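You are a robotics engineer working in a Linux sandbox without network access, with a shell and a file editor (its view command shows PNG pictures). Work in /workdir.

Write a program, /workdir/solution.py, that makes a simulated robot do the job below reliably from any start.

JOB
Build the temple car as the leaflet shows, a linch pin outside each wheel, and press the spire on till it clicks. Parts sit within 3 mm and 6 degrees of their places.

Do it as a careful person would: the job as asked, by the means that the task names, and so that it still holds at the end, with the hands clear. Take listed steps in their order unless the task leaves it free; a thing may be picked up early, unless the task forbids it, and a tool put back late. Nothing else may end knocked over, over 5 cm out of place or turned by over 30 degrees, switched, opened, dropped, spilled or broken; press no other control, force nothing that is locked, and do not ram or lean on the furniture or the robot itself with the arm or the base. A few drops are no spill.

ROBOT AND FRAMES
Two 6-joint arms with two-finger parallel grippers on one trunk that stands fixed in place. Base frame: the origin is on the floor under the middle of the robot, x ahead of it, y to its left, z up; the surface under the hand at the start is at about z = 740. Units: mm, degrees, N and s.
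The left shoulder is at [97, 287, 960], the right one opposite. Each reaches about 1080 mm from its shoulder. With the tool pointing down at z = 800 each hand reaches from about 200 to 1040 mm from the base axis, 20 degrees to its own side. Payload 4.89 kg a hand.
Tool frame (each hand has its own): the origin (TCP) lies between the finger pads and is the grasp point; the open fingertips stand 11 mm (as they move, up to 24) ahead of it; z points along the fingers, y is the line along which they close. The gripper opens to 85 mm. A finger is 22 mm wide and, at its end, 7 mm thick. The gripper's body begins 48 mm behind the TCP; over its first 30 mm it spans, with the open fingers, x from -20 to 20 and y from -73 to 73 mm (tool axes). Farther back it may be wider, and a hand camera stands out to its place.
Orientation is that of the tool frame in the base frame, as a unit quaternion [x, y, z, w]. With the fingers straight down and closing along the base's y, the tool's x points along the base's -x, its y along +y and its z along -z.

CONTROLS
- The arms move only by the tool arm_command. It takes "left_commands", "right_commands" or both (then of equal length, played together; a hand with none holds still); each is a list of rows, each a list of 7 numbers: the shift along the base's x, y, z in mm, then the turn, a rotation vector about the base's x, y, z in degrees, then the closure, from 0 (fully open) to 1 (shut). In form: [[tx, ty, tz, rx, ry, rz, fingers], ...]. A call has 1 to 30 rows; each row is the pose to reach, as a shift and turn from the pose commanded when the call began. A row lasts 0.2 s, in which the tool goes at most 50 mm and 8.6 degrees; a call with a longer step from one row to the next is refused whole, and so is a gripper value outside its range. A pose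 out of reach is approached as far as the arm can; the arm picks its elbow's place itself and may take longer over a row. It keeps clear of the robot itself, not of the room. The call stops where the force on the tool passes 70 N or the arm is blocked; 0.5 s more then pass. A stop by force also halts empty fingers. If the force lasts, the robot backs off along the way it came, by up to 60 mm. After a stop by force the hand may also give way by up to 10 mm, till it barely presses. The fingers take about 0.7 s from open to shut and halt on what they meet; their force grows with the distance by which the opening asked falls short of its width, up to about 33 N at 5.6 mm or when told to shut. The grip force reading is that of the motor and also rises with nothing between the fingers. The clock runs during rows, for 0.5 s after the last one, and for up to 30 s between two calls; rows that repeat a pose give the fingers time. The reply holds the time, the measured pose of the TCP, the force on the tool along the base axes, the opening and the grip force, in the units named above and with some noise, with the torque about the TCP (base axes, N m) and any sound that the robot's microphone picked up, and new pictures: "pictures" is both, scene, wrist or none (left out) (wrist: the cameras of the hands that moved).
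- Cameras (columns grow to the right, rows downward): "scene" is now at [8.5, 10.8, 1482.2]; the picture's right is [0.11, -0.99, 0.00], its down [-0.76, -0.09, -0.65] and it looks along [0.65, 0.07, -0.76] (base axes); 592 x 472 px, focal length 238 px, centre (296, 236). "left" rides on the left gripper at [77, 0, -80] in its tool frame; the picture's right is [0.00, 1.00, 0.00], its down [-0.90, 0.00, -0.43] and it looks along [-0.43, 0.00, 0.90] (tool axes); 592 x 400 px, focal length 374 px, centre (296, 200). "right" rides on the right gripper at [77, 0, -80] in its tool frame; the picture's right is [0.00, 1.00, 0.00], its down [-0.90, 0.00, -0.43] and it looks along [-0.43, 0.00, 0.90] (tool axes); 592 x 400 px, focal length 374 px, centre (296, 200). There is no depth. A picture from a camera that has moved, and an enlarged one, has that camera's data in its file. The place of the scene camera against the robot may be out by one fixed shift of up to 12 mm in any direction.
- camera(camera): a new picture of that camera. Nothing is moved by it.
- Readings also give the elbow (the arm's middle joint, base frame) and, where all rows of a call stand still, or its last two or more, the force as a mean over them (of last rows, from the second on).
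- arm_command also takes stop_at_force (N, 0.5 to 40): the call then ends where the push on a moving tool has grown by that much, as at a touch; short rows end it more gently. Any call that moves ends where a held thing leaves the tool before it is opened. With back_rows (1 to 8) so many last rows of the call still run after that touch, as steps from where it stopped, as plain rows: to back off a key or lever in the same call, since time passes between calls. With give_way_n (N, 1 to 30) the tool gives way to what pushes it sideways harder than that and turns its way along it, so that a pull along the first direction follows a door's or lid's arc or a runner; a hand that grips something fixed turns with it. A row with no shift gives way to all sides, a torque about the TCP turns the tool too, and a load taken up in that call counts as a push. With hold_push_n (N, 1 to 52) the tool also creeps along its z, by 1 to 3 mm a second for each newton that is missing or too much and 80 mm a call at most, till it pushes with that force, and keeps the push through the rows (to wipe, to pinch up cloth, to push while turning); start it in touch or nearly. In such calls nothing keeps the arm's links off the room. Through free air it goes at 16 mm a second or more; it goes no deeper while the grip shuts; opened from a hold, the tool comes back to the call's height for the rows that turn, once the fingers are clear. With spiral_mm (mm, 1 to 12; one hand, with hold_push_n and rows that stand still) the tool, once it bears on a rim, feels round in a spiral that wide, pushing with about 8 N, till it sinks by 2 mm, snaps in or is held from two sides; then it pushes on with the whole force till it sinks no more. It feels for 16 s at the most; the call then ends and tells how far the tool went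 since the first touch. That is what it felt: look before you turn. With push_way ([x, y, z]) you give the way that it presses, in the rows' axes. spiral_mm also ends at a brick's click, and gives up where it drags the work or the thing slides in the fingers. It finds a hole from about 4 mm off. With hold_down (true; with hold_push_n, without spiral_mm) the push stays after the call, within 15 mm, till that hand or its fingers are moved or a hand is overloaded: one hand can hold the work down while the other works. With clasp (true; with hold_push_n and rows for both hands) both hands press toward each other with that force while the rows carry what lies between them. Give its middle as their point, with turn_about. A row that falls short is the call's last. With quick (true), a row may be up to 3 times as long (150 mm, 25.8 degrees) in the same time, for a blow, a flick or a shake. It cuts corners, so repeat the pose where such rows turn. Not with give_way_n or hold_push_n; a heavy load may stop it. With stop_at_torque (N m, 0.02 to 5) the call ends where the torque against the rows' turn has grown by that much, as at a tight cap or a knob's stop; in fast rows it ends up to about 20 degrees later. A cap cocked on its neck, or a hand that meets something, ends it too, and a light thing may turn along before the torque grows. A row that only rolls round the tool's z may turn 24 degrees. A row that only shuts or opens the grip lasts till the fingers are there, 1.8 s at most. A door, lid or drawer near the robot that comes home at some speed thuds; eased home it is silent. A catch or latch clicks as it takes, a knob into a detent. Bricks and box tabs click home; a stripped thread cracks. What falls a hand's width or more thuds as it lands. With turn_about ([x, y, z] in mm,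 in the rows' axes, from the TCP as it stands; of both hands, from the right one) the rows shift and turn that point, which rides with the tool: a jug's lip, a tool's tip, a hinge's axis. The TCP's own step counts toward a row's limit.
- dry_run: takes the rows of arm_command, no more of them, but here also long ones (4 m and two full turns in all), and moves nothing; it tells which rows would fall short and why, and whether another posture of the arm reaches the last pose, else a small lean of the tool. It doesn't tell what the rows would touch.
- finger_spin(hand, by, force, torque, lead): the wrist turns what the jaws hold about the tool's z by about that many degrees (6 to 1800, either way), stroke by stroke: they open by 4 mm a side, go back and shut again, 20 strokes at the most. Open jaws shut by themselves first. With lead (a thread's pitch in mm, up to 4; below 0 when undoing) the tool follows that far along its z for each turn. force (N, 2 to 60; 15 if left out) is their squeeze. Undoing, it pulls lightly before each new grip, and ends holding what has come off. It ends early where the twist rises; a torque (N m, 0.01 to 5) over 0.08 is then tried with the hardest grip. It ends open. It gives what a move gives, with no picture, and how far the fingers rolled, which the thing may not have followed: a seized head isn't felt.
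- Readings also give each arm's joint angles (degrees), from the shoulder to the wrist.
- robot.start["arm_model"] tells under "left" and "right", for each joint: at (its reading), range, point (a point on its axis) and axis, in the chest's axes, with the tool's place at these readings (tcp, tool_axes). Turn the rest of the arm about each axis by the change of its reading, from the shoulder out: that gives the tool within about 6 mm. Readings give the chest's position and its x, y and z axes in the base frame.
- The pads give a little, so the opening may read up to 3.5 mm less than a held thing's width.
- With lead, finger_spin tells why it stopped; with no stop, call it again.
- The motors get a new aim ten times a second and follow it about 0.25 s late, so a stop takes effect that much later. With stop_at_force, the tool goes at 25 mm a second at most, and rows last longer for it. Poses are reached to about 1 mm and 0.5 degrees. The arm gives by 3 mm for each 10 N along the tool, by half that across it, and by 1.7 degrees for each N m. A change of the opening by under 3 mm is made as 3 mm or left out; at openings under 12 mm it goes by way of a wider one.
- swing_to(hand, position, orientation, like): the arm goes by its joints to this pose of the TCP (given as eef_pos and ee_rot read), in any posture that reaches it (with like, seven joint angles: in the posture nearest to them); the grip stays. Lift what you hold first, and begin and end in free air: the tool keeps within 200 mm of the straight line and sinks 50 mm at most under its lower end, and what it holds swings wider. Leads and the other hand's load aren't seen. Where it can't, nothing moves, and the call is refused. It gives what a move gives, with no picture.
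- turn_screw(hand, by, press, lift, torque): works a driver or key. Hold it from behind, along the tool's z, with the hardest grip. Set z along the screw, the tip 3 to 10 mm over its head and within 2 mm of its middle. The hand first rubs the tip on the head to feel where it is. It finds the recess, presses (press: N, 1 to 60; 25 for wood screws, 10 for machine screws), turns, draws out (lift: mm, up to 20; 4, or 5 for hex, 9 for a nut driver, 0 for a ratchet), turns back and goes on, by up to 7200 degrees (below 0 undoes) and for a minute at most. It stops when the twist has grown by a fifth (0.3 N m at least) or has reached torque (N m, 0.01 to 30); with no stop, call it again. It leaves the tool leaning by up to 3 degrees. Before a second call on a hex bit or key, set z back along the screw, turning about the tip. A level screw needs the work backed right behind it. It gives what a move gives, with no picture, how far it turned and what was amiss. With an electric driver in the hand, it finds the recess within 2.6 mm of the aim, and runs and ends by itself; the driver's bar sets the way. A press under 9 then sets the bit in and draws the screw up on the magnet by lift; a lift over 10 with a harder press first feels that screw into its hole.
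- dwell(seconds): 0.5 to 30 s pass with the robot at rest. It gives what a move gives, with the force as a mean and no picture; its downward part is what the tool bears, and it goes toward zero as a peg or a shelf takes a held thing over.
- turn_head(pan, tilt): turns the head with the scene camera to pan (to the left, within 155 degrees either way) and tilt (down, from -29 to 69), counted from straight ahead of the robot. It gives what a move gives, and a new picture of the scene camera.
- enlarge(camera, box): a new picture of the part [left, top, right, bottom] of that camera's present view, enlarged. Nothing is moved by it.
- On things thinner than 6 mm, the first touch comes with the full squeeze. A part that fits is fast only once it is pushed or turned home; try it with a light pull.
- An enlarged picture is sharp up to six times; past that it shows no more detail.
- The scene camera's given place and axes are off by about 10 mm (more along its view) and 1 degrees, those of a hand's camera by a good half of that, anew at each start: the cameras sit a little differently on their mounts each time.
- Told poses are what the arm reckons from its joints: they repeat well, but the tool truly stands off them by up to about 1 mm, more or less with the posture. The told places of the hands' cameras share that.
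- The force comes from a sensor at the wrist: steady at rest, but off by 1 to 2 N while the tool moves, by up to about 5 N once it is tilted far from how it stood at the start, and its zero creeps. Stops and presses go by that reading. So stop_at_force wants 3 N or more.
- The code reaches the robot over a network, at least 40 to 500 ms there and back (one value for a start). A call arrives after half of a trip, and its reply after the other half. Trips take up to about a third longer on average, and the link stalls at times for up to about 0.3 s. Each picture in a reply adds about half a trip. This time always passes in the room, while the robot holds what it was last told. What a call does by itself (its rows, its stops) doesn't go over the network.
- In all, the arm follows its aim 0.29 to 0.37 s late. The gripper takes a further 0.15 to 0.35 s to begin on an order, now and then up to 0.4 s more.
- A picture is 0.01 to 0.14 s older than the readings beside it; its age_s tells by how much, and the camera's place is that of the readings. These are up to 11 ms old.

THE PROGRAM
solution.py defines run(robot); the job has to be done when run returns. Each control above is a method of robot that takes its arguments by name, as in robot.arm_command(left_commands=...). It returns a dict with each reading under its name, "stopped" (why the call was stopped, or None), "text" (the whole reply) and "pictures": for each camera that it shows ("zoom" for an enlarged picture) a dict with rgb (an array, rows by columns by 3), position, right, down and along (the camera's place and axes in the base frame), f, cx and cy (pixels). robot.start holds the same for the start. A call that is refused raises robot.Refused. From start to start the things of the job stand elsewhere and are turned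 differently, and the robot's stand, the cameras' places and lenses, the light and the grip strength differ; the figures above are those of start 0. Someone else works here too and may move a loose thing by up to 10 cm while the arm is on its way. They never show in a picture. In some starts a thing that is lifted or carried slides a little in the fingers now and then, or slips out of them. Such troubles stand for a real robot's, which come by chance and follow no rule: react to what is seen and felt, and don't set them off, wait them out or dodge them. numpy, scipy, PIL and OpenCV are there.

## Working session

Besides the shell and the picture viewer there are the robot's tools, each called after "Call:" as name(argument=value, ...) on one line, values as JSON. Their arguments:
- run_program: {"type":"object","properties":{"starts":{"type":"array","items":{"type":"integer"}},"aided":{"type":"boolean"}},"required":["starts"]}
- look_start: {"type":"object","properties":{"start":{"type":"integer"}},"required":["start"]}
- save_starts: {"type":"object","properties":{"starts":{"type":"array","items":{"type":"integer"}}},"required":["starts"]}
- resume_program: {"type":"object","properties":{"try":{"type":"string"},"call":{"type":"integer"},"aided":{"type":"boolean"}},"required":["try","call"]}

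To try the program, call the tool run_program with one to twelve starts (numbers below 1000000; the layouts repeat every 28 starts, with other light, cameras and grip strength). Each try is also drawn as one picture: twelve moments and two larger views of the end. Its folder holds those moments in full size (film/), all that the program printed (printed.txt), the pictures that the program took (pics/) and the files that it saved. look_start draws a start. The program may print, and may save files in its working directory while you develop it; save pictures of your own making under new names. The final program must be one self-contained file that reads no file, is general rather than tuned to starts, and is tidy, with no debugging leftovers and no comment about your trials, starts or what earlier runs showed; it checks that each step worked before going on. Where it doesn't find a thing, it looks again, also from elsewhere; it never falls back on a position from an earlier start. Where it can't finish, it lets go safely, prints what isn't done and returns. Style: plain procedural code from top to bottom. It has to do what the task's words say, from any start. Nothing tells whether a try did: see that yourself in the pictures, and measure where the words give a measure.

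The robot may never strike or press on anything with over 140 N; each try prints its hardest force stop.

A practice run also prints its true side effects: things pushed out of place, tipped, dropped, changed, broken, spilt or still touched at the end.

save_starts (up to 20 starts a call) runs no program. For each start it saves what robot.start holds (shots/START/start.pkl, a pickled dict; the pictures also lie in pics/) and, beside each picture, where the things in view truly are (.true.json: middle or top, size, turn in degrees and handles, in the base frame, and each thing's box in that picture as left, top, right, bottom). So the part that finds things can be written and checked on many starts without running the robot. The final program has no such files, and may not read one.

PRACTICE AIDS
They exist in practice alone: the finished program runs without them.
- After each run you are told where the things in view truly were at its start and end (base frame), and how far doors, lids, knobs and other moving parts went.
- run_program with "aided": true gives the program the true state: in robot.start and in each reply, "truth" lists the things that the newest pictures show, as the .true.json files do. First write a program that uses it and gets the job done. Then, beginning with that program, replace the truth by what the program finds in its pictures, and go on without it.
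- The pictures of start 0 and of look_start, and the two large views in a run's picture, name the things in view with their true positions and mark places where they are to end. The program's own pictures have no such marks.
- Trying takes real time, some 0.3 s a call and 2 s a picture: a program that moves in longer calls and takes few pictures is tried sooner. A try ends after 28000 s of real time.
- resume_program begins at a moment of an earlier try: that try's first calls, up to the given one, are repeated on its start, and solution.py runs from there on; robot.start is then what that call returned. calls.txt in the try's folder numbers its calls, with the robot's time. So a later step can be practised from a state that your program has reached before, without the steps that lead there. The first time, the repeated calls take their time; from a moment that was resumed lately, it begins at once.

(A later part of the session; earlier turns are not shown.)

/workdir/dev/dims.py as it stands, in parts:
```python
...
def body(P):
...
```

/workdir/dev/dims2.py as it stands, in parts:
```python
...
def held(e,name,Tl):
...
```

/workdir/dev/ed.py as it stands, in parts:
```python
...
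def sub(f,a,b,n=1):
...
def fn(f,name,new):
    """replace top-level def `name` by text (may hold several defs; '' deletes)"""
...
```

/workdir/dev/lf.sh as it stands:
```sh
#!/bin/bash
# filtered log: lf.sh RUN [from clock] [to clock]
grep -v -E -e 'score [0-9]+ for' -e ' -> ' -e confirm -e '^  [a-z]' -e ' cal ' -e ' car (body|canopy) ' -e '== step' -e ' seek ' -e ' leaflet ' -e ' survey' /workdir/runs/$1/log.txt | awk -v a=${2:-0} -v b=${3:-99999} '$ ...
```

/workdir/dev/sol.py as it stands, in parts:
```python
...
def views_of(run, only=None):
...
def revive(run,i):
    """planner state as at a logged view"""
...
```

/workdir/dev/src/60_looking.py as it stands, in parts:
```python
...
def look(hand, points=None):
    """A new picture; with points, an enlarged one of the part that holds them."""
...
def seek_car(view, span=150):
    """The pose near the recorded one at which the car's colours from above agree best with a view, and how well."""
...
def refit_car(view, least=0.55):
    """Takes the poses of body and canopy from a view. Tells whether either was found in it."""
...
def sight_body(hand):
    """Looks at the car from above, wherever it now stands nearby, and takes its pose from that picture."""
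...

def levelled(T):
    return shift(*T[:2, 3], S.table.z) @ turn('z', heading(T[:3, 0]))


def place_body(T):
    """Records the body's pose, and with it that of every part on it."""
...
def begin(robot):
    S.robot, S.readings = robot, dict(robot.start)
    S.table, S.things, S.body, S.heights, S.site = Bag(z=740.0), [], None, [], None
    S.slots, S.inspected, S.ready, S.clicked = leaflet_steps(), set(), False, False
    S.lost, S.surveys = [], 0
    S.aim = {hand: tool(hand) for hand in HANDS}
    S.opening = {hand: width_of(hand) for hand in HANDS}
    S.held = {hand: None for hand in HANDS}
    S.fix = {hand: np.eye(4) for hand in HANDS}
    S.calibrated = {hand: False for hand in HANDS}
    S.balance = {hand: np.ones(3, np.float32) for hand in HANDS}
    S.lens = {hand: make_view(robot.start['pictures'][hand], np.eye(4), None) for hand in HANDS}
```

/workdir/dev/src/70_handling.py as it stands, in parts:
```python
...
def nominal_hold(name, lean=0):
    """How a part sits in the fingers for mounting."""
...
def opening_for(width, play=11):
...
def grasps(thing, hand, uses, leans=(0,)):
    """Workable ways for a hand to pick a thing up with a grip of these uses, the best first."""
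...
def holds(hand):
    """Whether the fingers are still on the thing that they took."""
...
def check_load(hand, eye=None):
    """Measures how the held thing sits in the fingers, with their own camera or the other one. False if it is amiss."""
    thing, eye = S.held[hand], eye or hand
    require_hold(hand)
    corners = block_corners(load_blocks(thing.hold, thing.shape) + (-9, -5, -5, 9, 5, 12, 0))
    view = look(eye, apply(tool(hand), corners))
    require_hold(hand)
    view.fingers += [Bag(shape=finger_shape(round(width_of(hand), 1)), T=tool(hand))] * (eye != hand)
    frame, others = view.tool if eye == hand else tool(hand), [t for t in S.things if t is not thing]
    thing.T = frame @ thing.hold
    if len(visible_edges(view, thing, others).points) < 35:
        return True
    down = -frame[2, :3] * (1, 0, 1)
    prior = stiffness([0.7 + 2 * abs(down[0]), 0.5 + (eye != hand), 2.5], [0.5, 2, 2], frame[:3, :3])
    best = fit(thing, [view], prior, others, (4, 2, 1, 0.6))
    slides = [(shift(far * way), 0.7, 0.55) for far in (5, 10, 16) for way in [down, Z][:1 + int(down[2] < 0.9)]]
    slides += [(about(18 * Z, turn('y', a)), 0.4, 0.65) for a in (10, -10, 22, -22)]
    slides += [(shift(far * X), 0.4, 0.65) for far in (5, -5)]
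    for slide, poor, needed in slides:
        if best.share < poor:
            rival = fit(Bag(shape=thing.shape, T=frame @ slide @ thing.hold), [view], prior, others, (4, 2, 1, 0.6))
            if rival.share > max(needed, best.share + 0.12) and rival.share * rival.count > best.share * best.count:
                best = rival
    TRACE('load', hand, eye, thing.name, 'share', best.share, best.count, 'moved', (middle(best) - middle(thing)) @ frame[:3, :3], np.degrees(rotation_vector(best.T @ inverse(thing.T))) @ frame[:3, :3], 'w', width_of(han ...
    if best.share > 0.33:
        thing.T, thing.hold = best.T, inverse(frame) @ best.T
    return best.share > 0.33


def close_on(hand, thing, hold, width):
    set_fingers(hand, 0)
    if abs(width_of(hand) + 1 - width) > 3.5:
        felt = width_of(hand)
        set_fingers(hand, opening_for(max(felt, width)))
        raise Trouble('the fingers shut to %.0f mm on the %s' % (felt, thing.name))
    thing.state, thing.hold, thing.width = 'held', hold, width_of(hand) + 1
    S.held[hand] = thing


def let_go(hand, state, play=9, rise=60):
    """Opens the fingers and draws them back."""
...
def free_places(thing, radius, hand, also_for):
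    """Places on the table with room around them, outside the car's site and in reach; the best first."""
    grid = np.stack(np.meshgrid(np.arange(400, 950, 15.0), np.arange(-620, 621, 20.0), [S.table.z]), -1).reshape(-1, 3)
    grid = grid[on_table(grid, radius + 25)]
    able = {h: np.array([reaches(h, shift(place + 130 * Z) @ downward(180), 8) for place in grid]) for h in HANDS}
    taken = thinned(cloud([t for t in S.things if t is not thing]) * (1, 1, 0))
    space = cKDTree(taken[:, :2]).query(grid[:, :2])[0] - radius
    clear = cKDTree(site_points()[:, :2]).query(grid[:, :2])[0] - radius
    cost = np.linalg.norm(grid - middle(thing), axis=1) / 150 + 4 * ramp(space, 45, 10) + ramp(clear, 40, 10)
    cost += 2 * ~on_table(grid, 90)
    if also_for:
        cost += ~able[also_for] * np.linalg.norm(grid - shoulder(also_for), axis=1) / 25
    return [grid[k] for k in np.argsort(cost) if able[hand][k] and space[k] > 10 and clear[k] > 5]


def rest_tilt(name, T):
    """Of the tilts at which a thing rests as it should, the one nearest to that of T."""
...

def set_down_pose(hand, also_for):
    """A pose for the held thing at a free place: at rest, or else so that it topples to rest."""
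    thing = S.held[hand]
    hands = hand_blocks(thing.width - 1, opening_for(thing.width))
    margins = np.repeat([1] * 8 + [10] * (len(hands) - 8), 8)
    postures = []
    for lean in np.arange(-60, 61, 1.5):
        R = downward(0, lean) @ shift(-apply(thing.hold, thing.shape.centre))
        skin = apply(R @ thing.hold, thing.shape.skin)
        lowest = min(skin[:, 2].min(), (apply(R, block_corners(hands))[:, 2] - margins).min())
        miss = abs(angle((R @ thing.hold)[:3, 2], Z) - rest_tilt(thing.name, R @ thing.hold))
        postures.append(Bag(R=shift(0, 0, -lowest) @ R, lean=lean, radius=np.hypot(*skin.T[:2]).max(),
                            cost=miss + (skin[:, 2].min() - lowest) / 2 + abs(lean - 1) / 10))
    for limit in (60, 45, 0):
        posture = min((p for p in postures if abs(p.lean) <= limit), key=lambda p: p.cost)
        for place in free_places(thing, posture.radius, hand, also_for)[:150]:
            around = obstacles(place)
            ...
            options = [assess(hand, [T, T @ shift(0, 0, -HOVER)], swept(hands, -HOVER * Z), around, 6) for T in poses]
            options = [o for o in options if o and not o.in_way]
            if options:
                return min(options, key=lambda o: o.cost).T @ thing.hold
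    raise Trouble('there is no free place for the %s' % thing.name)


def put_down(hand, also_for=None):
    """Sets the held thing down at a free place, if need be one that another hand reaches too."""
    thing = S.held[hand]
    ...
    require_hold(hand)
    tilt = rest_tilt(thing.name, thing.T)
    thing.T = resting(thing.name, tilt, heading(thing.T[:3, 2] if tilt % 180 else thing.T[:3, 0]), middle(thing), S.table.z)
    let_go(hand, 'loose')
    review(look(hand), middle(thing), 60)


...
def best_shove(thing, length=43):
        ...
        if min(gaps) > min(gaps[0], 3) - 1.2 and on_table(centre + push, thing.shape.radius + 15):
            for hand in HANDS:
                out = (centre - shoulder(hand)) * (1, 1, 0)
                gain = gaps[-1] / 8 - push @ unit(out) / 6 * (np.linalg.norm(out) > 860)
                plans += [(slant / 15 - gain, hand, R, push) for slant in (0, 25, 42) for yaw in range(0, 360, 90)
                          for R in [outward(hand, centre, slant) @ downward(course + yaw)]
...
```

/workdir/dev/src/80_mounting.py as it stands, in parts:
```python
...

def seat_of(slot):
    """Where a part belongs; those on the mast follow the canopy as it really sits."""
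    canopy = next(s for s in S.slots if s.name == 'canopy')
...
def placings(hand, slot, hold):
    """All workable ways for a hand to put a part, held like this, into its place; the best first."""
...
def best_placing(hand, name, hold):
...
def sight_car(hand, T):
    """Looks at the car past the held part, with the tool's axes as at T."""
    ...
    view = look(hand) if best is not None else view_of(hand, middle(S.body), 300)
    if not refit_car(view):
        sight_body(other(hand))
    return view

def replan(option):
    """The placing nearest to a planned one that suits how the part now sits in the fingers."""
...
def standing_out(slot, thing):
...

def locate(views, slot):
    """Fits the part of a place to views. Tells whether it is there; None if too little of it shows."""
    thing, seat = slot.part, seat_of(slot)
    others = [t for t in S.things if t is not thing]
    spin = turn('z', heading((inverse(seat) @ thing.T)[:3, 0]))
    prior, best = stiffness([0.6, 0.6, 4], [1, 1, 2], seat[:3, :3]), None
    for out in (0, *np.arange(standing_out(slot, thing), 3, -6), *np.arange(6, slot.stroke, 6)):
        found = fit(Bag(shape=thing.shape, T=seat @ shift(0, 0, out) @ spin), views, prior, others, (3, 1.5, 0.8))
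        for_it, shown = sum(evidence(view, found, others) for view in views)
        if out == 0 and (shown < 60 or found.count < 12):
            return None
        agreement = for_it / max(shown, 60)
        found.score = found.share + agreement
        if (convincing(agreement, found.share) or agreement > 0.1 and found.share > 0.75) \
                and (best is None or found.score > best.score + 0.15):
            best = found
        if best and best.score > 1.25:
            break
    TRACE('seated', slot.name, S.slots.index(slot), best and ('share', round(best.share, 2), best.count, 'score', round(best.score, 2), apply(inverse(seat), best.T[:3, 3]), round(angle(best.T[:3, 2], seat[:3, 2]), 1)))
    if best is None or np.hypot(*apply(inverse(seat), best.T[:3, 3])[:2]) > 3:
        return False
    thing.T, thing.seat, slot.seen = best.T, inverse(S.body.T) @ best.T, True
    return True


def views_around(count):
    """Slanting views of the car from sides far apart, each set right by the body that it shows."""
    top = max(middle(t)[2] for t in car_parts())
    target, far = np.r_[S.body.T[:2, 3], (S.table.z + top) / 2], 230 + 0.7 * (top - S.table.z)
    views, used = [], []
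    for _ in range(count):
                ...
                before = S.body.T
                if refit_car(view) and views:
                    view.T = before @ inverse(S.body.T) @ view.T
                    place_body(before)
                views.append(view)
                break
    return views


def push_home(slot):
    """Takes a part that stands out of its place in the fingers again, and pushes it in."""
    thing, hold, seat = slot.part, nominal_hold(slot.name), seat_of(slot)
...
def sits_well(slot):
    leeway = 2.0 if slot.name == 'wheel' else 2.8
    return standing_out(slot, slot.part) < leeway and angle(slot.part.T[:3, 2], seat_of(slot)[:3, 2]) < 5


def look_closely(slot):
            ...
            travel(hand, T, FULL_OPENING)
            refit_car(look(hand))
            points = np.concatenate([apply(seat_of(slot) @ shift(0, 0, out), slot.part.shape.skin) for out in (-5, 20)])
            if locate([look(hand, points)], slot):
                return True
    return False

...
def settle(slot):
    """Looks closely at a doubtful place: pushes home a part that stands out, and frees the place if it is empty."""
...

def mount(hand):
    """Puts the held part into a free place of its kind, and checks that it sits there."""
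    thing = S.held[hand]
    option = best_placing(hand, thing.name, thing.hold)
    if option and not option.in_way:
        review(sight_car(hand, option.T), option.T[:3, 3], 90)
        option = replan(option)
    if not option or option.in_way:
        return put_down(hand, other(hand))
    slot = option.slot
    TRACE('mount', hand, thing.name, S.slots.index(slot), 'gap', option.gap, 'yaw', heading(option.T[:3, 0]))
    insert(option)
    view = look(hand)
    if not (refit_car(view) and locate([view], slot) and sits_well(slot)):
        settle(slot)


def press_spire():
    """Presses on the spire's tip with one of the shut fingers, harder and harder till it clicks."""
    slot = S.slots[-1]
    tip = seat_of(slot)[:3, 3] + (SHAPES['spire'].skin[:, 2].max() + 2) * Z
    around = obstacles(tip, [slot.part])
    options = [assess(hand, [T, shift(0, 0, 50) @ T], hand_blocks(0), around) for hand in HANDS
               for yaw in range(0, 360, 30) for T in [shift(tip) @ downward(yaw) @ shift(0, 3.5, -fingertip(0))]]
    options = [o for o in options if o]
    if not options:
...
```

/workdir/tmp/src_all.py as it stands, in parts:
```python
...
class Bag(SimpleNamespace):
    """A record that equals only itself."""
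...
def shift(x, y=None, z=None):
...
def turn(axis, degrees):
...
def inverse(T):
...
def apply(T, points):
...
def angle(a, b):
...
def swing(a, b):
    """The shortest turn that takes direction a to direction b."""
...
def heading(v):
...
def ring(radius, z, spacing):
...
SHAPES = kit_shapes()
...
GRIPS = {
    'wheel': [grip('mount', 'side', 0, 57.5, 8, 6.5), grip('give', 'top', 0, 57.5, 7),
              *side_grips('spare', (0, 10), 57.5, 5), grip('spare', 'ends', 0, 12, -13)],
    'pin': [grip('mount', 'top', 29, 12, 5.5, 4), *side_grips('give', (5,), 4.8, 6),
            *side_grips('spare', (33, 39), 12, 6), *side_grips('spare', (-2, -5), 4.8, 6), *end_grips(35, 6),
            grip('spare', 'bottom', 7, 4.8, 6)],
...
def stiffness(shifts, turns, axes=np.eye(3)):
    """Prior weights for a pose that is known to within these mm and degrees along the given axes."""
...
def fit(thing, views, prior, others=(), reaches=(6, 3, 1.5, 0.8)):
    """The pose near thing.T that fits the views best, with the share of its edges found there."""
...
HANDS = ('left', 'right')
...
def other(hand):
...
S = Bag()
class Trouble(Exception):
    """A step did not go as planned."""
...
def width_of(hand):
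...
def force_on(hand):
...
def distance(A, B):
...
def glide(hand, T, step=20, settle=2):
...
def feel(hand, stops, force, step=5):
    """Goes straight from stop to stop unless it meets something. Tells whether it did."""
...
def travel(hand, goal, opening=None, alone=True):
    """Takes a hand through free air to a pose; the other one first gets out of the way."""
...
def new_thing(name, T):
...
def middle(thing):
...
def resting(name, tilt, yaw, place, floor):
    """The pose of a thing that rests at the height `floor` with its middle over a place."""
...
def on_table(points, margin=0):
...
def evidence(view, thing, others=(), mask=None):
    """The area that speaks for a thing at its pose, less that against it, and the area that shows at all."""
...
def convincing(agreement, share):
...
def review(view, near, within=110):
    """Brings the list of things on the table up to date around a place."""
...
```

```bash
cd /workdir/dev; export OMP_NUM_THREADS=1; cat > /tmp/e2.py <<'EOF'
from ed import *
fn('80_mounting.py','insert','''
def insert(option, aside):
    """Feeds the held part into its place, set off by `aside`. Tells whether it went in; if not, it backs out."""
    hand, slot = option.hand, option.slot
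    thing, rest = S.held[hand], force_on(hand)

    def at(out):
        return seat_of(slot) @ shift(*(slot.relief + aside), out) @ turn('z', option.spin) @ inverse(thing.hold)

    stops = [at(slot.stroke + 6), at(slot.stroke + 2)]
    if slot.name == 'wheel':
        # The car slides away sooner than a force stop acts, so the push is read at rest, part of the way in.
        met = feel(hand, stops + [at(slot.stroke - 14)], 4)
        push = (force_on(hand) - rest) @ seat_of(slot)[:3, :3]
        slot.relief = slot.relief + np.clip(0.35 * push[:2], -1, 1)
        TRACE('wheel stage', met, push)
        if not met and push[2] < 1.6:
            feel(hand, [at(slot.stroke - 16), at(0)], 4)
    else:
        feel(hand, stops + [at(4 if slot.name == 'green tier' else 0)], 4, 3 if slot.stroke < 30 else 5)
    TRACE('insert', slot.name, aside, 'out', standing_out(slot, thing), 'at', apply(inverse(seat_of(slot)), thing.T[:3, 3])[:2], 'F', force_on(hand) - rest)
    if standing_out(slot, thing) < slot.stroke - (24 if slot.name == 'wheel' else 5) or not holds(hand):
        thing.seat, slot.part, slot.felt = inverse(S.body.T) @ thing.T, thing, holds(hand)
        let_go(hand, 'mounted', 9, 75)
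        return True
    glide(hand, at(slot.stroke + 8), 5)
    return False
''')
fn('80_mounting.py','mount','''
def mount(hand):
    """Puts the held part into a free place of its kind, feeling round for the hole, and checks that it sits there."""
    thing = S.held[hand]
    option = best_placing(hand, thing.name, thing.hold)
    for slot in S.slots:
        slot.relief = np.zeros(2)
    for asides in WHEEL_SEARCH if thing.name == 'wheel' else HOLE_SEARCH:
        if option and not option.in_way:
            review(sight_car(hand, option.T), option.T[:3, 3], 90)
            option = replan(option)
        if option and not option.in_way:
            TRACE('mount', hand, thing.name, S.slots.index(option.slot), 'gap', option.gap, 'yaw', heading(option.T[:3, 0]))
            travel(hand, shift((option.slot.stroke + 12) * seat_of(option.slot)[:3, 2]) @ option.T)
            check_load(hand)
            option = replan(option)
        if not option or option.in_way:
            return put_down(hand, other(hand))
        if any(insert(option, aside) for aside in asides):
            view = look(hand)
            if not (keep_track(hand, view) and locate([view], option.slot) and sits_well(option.slot)):
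                settle(option.slot)
            return
    raise Trouble('the %s does not go into its place' % thing.name)
''')
sub('80_mounting.py','''
def seat_of(slot):''','''
# The offsets at which a part is tried in its place; the car and the grip are looked at again before each group.
HOLE_SEARCH = [[(0, 0)], [(0, 0), *ring(1.5, 0, 2)[0][:, :2]], ring(2.9, 0, 1.5)[0][:, :2]]
WHEEL_SEARCH = [[aside] for aside in ((0, 0), (0, 0), (1.2, 0), (-1.2, 0))]


def seat_of(slot):''')
sub('60_looking.py','''def levelled(T):''','''def keep_track(hand, view):
    """Refits the car to a view, or else finds it anew. Tells whether it was in the view as expected."""
    if refit_car(view):
        return True
    sight_body(other(hand) if S.held[hand] else hand)
    return False


def levelled(T):''')
sub('80_mounting.py','''    if not refit_car(view):
        sight_body(other(hand))
''','''    keep_track(hand, view)
''')
sub('80_mounting.py','''                if refit_car(view) and views:
                    view.T = before @ inverse(S.body.T) @ view.T
                    place_body(before)
                views.append(view)
                break
''','''                if keep_track(hand, view):
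                    if views and distance(S.body.T, before) < 4:
                        view.T = before @ inverse(S.body.T) @ view.T
                        place_body(before)
                    views.append(view)
                break
''')
sub('80_mounting.py','''            refit_car(look(hand))
            points = np.concatenate([apply(seat_of(slot) @ shift(0, 0, out), slot.part.shape.skin) for out in (-5, 20)])
            if locate([look(hand, points)], slot):
                return True
''','''            poses = [seat_of(slot) @ shift(0, 0, out) for out in (-5, slot.stroke)]
            points = np.concatenate([apply(P, slot.part.shape.skin) for P in poses])
            if keep_track(hand, look(hand)) and locate([look(hand, points)], slot):
                return True
''')
fn('80_mounting.py','locate','''
def locate(views, slot):
    """Fits the part of a place to views. Tells whether it is there; None if too little of it shows."""
    thing, seat = slot.part, seat_of(slot)
    others = [t for t in S.things if t is not thing]
    spin = turn('z', heading((inverse(seat) @ thing.T)[:3, 0]))
    guided = stiffness([0.6, 0.6, 4], [1, 1, 2], seat[:3, :3]), (3, 1.5, 0.8)
    askew = stiffness([4, 4, 6], [10, 10, 5], seat[:3, :3]), (8, 5, 3, 1.5, 0.8)
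    trials = [(out, guided) for out in (0, *np.arange(standing_out(slot, thing), 3, -6), *np.arange(6, slot.stroke, 6))]
    best = None
    for out, (prior, reaches) in trials + [(slot.stroke - less, askew) for less in (0, 9)]:
        found = fit(Bag(shape=thing.shape, T=seat @ shift(0, 0, out) @ spin), views, prior, others, reaches)
        for_it, shown = sum((evidence(view, found, others) for view in views), np.zeros(2))
        if out == 0 and (shown < 60 or found.count < 12):
            return None
        agreement, aside = for_it / max(shown, 60), np.hypot(*apply(inverse(seat), found.T[:3, 3])[:2])
        found.score = found.share + agreement
        if prior is askew[0]:
            there = found.share > 0.7 and agreement > 0.4 and aside < 10
        else:
            there = aside < 3 and (convincing(agreement, found.share) or agreement > 0.1 and found.share > 0.75)
        if there and (best is None or found.score > best.score + 0.15):
            best = found
        if best and best.score > 1.25:
            break
    TRACE('seated', slot.name, S.slots.index(slot), best and 'share %.2f n %d score %.2f at %s tilt %.1f' % (best.share, best.count, best.score, apply(inverse(seat), best.T[:3, 3]), angle(best.T[:3, 2], seat[:3, 2])))
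    if best:
        thing.T, thing.seat, slot.seen = best.T, inverse(S.body.T) @ best.T, True
    return best is not None
''')
fn('80_mounting.py','push_home','''
def reseat(slot):
    """Takes a part that sits badly in the fingers again and pushes it home; if it is barely in, draws it out."""
    thing, seat = slot.part, seat_of(slot)
    out, width = standing_out(slot, thing), GRIPS[slot.name][0].width
    thing.state = 'held'
    options = [o for hand in HANDS for o in placings(hand, slot, nominal_hold(slot.name))[:1] if not o.in_way]
    thing.state = 'mounted'
    if not options:
        return
    option = min(options, key=lambda o: o.cost)
    hand, barely = option.hand, out > 0.6 * slot.stroke
    T = shift(out * seat[:3, 2]) @ option.T
    if barely:
        T = shift(thing.T[:3, 3]) @ swing(seat[:3, 2], thing.T[:3, 2]) @ shift(-seat[:3, 3]) @ option.T
    TRACE('reseat', slot.name, out)
    travel(hand, T @ shift(0, 0, -60), opening_for(width, 9))
    if feel(hand, [T], 5):
        return glide(hand, S.aim[hand] @ shift(0, 0, -60), 12, 1)
    close_on(hand, thing, inverse(T) @ thing.T, width)
    if barely:
        slot.part = None
        feel(hand, [shift((slot.stroke + 10 - out) * seat[:3, 2]) @ T], 10, 3)
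        raise Trouble('the %s was barely in its place' % slot.name)
    feel(hand, [option.T], 4 if slot.name == 'wheel' else 12, 3)
    thing.seat = inverse(S.body.T) @ thing.T
    let_go(hand, 'mounted', 9, 75)
''')
sub('80_mounting.py',"        push_home(slot)\n","        reseat(slot)\n")
sub('80_mounting.py',"""    leeway = 2.0 if slot.name == 'wheel' else 2.8
    return standing_out(slot, slot.part) < leeway and angle(slot.part.T[:3, 2], seat_of(slot)[:3, 2]) < 5
""","""    leeway = 2.5 if slot.name == 'wheel' else 2.8
    return standing_out(slot, slot.part) < leeway and angle(slot.part.T[:3, 2], seat_of(slot)[:3, 2]) < 5.5
""")
sub('90_job.py',"""    for hand in HANDS:
        thing = S.held[hand]
        if thing and not holds(hand):
""","""    for slot in S.slots:
        if slot.part and slot.part.state == 'held':
            slot.part = None
    for hand in HANDS:
        thing = S.held[hand]
        if thing and not holds(hand):
""")
# --- keep the best estimate of the hold
sub('70_handling.py',"""    if best.share > 0.33:
        thing.T, thing.hold = best.T, inverse(frame) @ best.T
""","""    slid = np.linalg.norm(middle(best) - middle(thing)) > 2.2
    if best.share > max(0.33, 0 if slid else thing.sure - 0.18):
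        thing.T, thing.hold, thing.sure = best.T, inverse(frame) @ best.T, max(best.share, 0 if slid else thing.sure)
""")
sub('70_handling.py',"    thing.state, thing.hold, thing.width = 'held', hold, width_of(hand) + 1\n","    thing.state, thing.hold, thing.width, thing.sure = 'held', hold, width_of(hand) + 1, 0\n")
sub('70_handling.py',"if best.share > max(0.33, 0 if slid else thing.sure - 0.18):\n        thing.T, thing.hold, thing.sure = best.T, inverse(frame) @ best.T, max(best.share, 0 if slid else thing.sure)",
 "sure = 0 if slid or eye != hand else thing.sure\n    if best.share > max(0.33, sure - 0.18):\n        thing.T, thing.hold, thing.sure = best.T, inverse(frame) @ best.T, max(best.share, sure)")
# --- set things down where they can be taken again
sub('70_handling.py','''def set_down_pose(hand, also_for):''','''def come_to_rest(name, T):
    """The pose in which a thing that is let go on the table at T comes to rest."""
    tilt = rest_tilt(name, T)
    return resting(name, tilt, heading(T[:3, 2] if tilt % 180 else T[:3, 0]), apply(T, SHAPES[name].centre), S.table.z)


def usable(name, T, hands):
    """Whether one of the hands could take a thing for mounting after it was let go at T."""
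    rested = new_thing(name, come_to_rest(name, T))
    return any(not o.in_way for hand in hands for o in grasps(rested, hand, ('mount', 'give'))[:1])


def set_down_pose(hand, also_for):''')
sub('70_handling.py','''        posture = min((p for p in postures if abs(p.lean) <= limit), key=lambda p: p.cost)
        for place in''','''        posture, found = min((p for p in postures if abs(p.lean) <= limit), key=lambda p: p.cost), []
        for place in''')
sub('70_handling.py','''            options = [o for o in options if o and not o.in_way]
            if options:
                return min(options, key=lambda o: o.cost).T @ thing.hold
''','''            for option in sorted((o for o in options if o and not o.in_way), key=lambda o: o.cost)[:4:3]:
                found.append(option.T @ thing.hold)
                if usable(thing.name, found[-1], [also_for] if also_for else HANDS):
                    return found[-1]
            if len(found) > 40:
                break
        if found:
            return found[0]
''')
sub('70_handling.py','''    tilt = rest_tilt(thing.name, thing.T)
    thing.T = resting(thing.name, tilt, heading(thing.T[:3, 2] if tilt % 180 else thing.T[:3, 0]), middle(thing), S.table.z)
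''','''    thing.T = come_to_rest(thing.name, thing.T)
    S.used_places.append(middle(thing))
''')
sub('70_handling.py',"    cost += 2 * ~on_table(grid, 90)\n","    cost += 2 * ~on_table(grid, 90) + 0.7 * sum(np.linalg.norm((grid - used)[:, :2], axis=1) < 40 for used in S.used_places)\n")
sub('60_looking.py',"    S.lost, S.surveys = [], 0\n","    S.lost, S.used_places, S.surveys = [], [], 0\n")
EOF
python3 - < /tmp/e2.py; cat > /tmp/a.py <<'EOF'
from sol import *
np.set_printoptions(precision=1,suppress=True,linewidth=200)
TRACE=print
import sol; sol.TRACE=lambda *a: print(*a) if a[0]=='seated' else None
for a,b in ((102,103),(104,105),(121,122)):
    v=revive('017_start6',a); T,g=seek_car(v); place_body(T); print(g,refit_car(v),S.body.T[:3,3]); w=views_of('017_start6',[b])[b]
    locate([w],S.slots[0])
print(HOLE_SEARCH[1][:3],len(HOLE_SEARCH[1]),len(HOLE_SEARCH[2]))
EOF
python3 - < /tmp/a.py;  timeout 500 python3 fake.py 016_start6 0.01 3 & timeout 500 python3 fake.py 016_start7 0.01 4; wait
```

```text
0.5145744137763977 True [ 785.1 -122.6  739.1]
seated wheel 0 share 0.81 n 287 score 1.69 at [ 0.8  0.1 30.7] tilt 14.9
0.501825177192688 True [ 785.4 -122.5  739.1]
seated wheel 0 share 0.84 n 261 score 1.77 at [ 1.4  0.1 30.4] tilt 15.0
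0.49948313808441164 True [ 774.5 -117.5  739.1]
[(0, 0), array([1.5, 0. ]), array([1.1, 1.1])] 9 12
016_start6 3  1496s robot 525 calls 214s cpu | left the tool; slid:True; move aside:pin; DROP:pin 180 deck; TROUBLE:the held thing left the tool; move aside:pin; DROP:pin 180 ; TROUBLE:the held thing left the tool; move aside:pin*2; DROP:pin 90 ; TROUBLE:the held thing left the tool; DROP:pin 180 ; TROUBLE:the held thing left the tool; move aside:pin; DROP:pin 180 ; TROUBLE:the held thing left the tool; move aside:pin; TROUBLE:the pin cannot be got at where it lies; slid:True; TROUBLE:no hand can get at the place of the pin; move aside:pin; slid:True; move aside:pin; DROP:red tier 0 ; TROUBLE:the held thing left the tool; DROP:yellow tier 0 ; TROUBLE:the held thing left the tool; DROP:yellow tier 0 ; TROUBLE:the held thing left the tool; DROP:yellow tier 0 ; TROUBLE:the held thing left the tool; move aside:spire; DROP:spire 0 ; TROUBLE:the held thing left the tool; DROP:spire 0 deck; The temple car is built and its spire has clicked.
016_start7 4  699s robot 244 calls 484s cpu | held thing left the tool; move aside:pin; TROUBLE:the pin cannot be got at where it lies; move aside:pin; DROP:pin 180 deck; TROUBLE:the held thing left the tool; move aside:pin; DROP:pin 180 ; TROUBLE:the held thing left the tool; move aside:pin*3; TROUBLE:the pin cannot be got at where it lies; move aside:pin; TROUBLE:the pin cannot be got at where it lies; move aside:pin; TROUBLE:the pin cannot be got at where it lies; move aside:pin; TROUBLE:the pin cannot be got at where it lies; move aside:pin; TROUBLE:the pin cannot be got at where it lies; move aside:pin; TROUBLE:the pin cannot be got at where it lies; move aside:pin; TROUBLE:the pin cannot be got at where it lies; move aside:pin; TROUBLE:the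 pin cannot be got at where it lies; move aside:pin; TROUBLE:the pin cannot be got at where it lies; Not done: pin not mounted; urn not mounted; pillar not mounted; pillar not mounted; pillar
```

```bash
cd /workdir/dev; grep -v -e '== step' ../tmp/fake_016_start7_4.log | cut -c1-120 | sed -n '/DROP pin/,$p' | grep -v -e mount -e insert -e meeting | head -50; grep -v '== step' ../tmp/fake_016_start6_3.log | grep -A12 'cannot be got' | cut -c1-120
```

```text
   235 DROP pin 180 [705.2  -1.4 757.1] 
   235 TROUBLE the held thing left the tool 
   253 pick right pin [ 704.5 -347.6  745.6] give gap 28.41170056681772 open 15.8 yaw -26.920650261946736 slant 6.308688
   267 DROP pin 180 [ 660.5 -154.4  757.1] 
   267 TROUBLE the held thing left the tool 
   284 move aside pin [ 746. -176.  746.] 2
   285 pick right pin [ 746.1 -176.   745.6] spare gap 11.22406312681902 open 46 yaw -71.53656413173933 slant 0.0
   293 put down pin [ 774.8 -208.7  745.6]
   295 DROP pin 180 [ 776.2 -178.6  757.1] 
   295 TROUBLE the held thing left the tool 
   297 move aside pin [589.  33. 746.] 2
   300 pick right pin [589.4  32.6 745.6] spare gap 28.125852183004497 open 23 yaw -33.079600723507845 slant 8.748576518
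   307 put down pin [672.5 240.  745.6]
   328 pick left pin [655.  240.  745.6] give gap 40.0 open 15.8 yaw -180.0 slant 0.0
   341 DROP pin 90 [652.3 155.2 745.6] 
   341 TROUBLE the held thing left the tool 
   345 pick left pin [652.3 155.2 745.6] give gap 14.85225281527145 open 15.8 yaw -179.57993423438847 slant 0.0
   385 move aside pin [705.  -1. 757.] 2
   394 pick left pin [705.2  -1.4 757.1] spare gap 1.9999999999999716 open 15.8 yaw 130.8550021115357 slant 0.0
   401 put down pin [623.1 267.6 760.8]
   406 DROP pin 180 [596.6 241.  757.1] 
   406 TROUBLE the held thing left the tool 
   409 move aside pin [ 660. -154.  757.] 0
   409 dump aside 2
   409 TROUBLE the pin cannot be got at where it lies 
   409 site [0. 0. 0.] 0.0 0 []
   409 move aside pin [ 776. -179.  757.] 2
   416 pick right pin [ 776.2 -178.6  757.1] spare gap 32.59599467191192 open 15.8 yaw 164.2201355129463 slant 0.0
   423 put down pin [ 790.1 -195.2  760.8]
   437 pick right pin [ 790.  -180.   745.6] give gap 16.945749651418904 open 15.8 yaw 90.0 slant 0.0
   468 DROP pin 180 [709.3 -72.8 835.1] deck
   468 TROUBLE the held thing left the tool 
   481 move aside pin [597. 241. 757.] 2
   491 pick right pin [596.6 241.  757.1] spare gap 34.14643966304439 open 15.8 yaw -99.20173015839607 slant 0.0
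   499 put down pin [549.8 260.  760.8]
   514 pick right pin [565.  260.  745.6] give gap 4.396445643595314 open 15.8 yaw -6.06840944084228e-15 slant 0.0
   535 DROP pin 180 [519.6  64.1 757.1] 
   535 TROUBLE the held thing left the tool 
   543 move aside pin [709. -73. 835.] 2
   550 pick right pin [709.3 -72.8 835.1] spare gap 21.999999999999968 open 15.8 yaw -117.46925357423052 slant 0.0
   558 put down pin [ 692.6 -393.2  760.8]
   573 pick right pin [ 685.  -380.   745.6] give gap 34.33709934295121 open 15.8 yaw 119.99999999999999 slant 0.0
   614 move aside pin [520.  64. 757.] 2
   622 pick right pin [519.6  64.1 757.1] spare gap 17.218514268667416 open 15.8 yaw -93.14031730981873 slant 0.0
   629 put down pin [611.8 267.6 760.8]
   652 pick left pin [625.  260.  745.6] give gap 10.746237488211031 open 15.8 yaw 149.99999999999997 slant 0.0
   696 move aside pin [ 660. -154.  757.] 0
   696 TROUBLE the pin cannot be got at where it lies 
   696 site [0. 0. 0.] 0.0 0 []
   696 move aside pin [ 660. -154.  757.] 0
   432 TROUBLE the pin cannot be got at where it lies 
   432 site [80.  0.  0.] 24.000000000000004 211.23333333333335 []
   460 slid True False [0. 0. 0.] 5.502696023144048e-15
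   460 site [0. 0. 0.] 0.0 208.4 []
   473 TROUBLE no hand can get at the place of the pin 
   473 site [-80.   0.   0.] 24.000000000000004 9.833333333333332 ['pin']
   473 move aside pin [ 746. -106.  757.] 2
   474 pick right pin [ 746.2 -105.5  756.5] spare gap 24.827517685201048 open 15.8 yaw -139.76755513490056 slant 0.0
   482 put down pin [ 790.  -495.2  760.2]
   491 DROP pin 90 [ 787.6 -467.2  745. ] 
   491 TROUBLE the held thing left the tool 
   493 site [-80.   0.   0.] 24.000000000000004 1.0 []
   515 slid True False [0. 0. 0.] 1.5902773407317584e-15
--
   918 TROUBLE the pin cannot be got at where it lies 
   918 site [80.  0.  0.] 24.0 211.23333333333335 []
   938 slid True False [-0.  0.  0.] 1.0405766037949213e-14
   938 site [0. 0. 0.] 0.0 208.4 []
   953 TROUBLE no hand can get at the place of the pin 
   953 site [-80.   0.   0.] 24.000000000000004 9.833333333333332 ['pin']
   953 move aside pin [751. -91. 757.] 2
   955 pick right pin [750.5 -91.  756.5] spare gap 28.488675852559115 open 15.8 yaw -147.62827008184817 slant 0.0
   962 put down pin [ 790.1 -495.1  760.2]
   978 site [-80.   0.   0.] 24.000000000000004 1.0 []
  1000 slid True False [0. 0. 0.] 2.2594198106082386e-14
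  1000 site [0. 0. 0.] 0.0 6.0 []
  1016 move aside pin [ 790. -480.  745.] 1
```

```bash
cd /workdir; ls dev dev/src; wc -l dev/src/*.py
```

```text
dev:
base0.py
base1.py
build.py
dims.py
dims2.py
ed.py
fake.py
lf.sh
lg.py
sol.py
src
sumlog.sh
t1.py
t10.py
t11.py
t12.py
t13.py
t14.py
t15.py
t16.py
t17.py
t18.py
t19.py
t2.py
t20.py
t3.py
t4.py
t5.py
t6.py
t7.py
t8.py
t9.py
v.py
x_close.py
x_drop.py
x_gather.py
x_run.py
x_survey.py
x_trace.py

dev/src:
00_head.py
05_trace.py
10_geometry.py
20_parts.py
30_vision.py
40_arms.py
50_motion.py
55_finding.py
60_looking.py
70_handling.py
75_site.py
80_mounting.py
90_job.py
    22 dev/src/00_head.py
     3 dev/src/05_trace.py
   230 dev/src/10_geometry.py
   126 dev/src/20_parts.py
   205 dev/src/30_vision.py
   149 dev/src/40_arms.py
   196 dev/src/50_motion.py
   296 dev/src/55_finding.py
   267 dev/src/60_looking.py
   401 dev/src/70_handling.py
   163 dev/src/75_site.py
   352 dev/src/80_mounting.py
   113 dev/src/90_job.py
  2523 total
```

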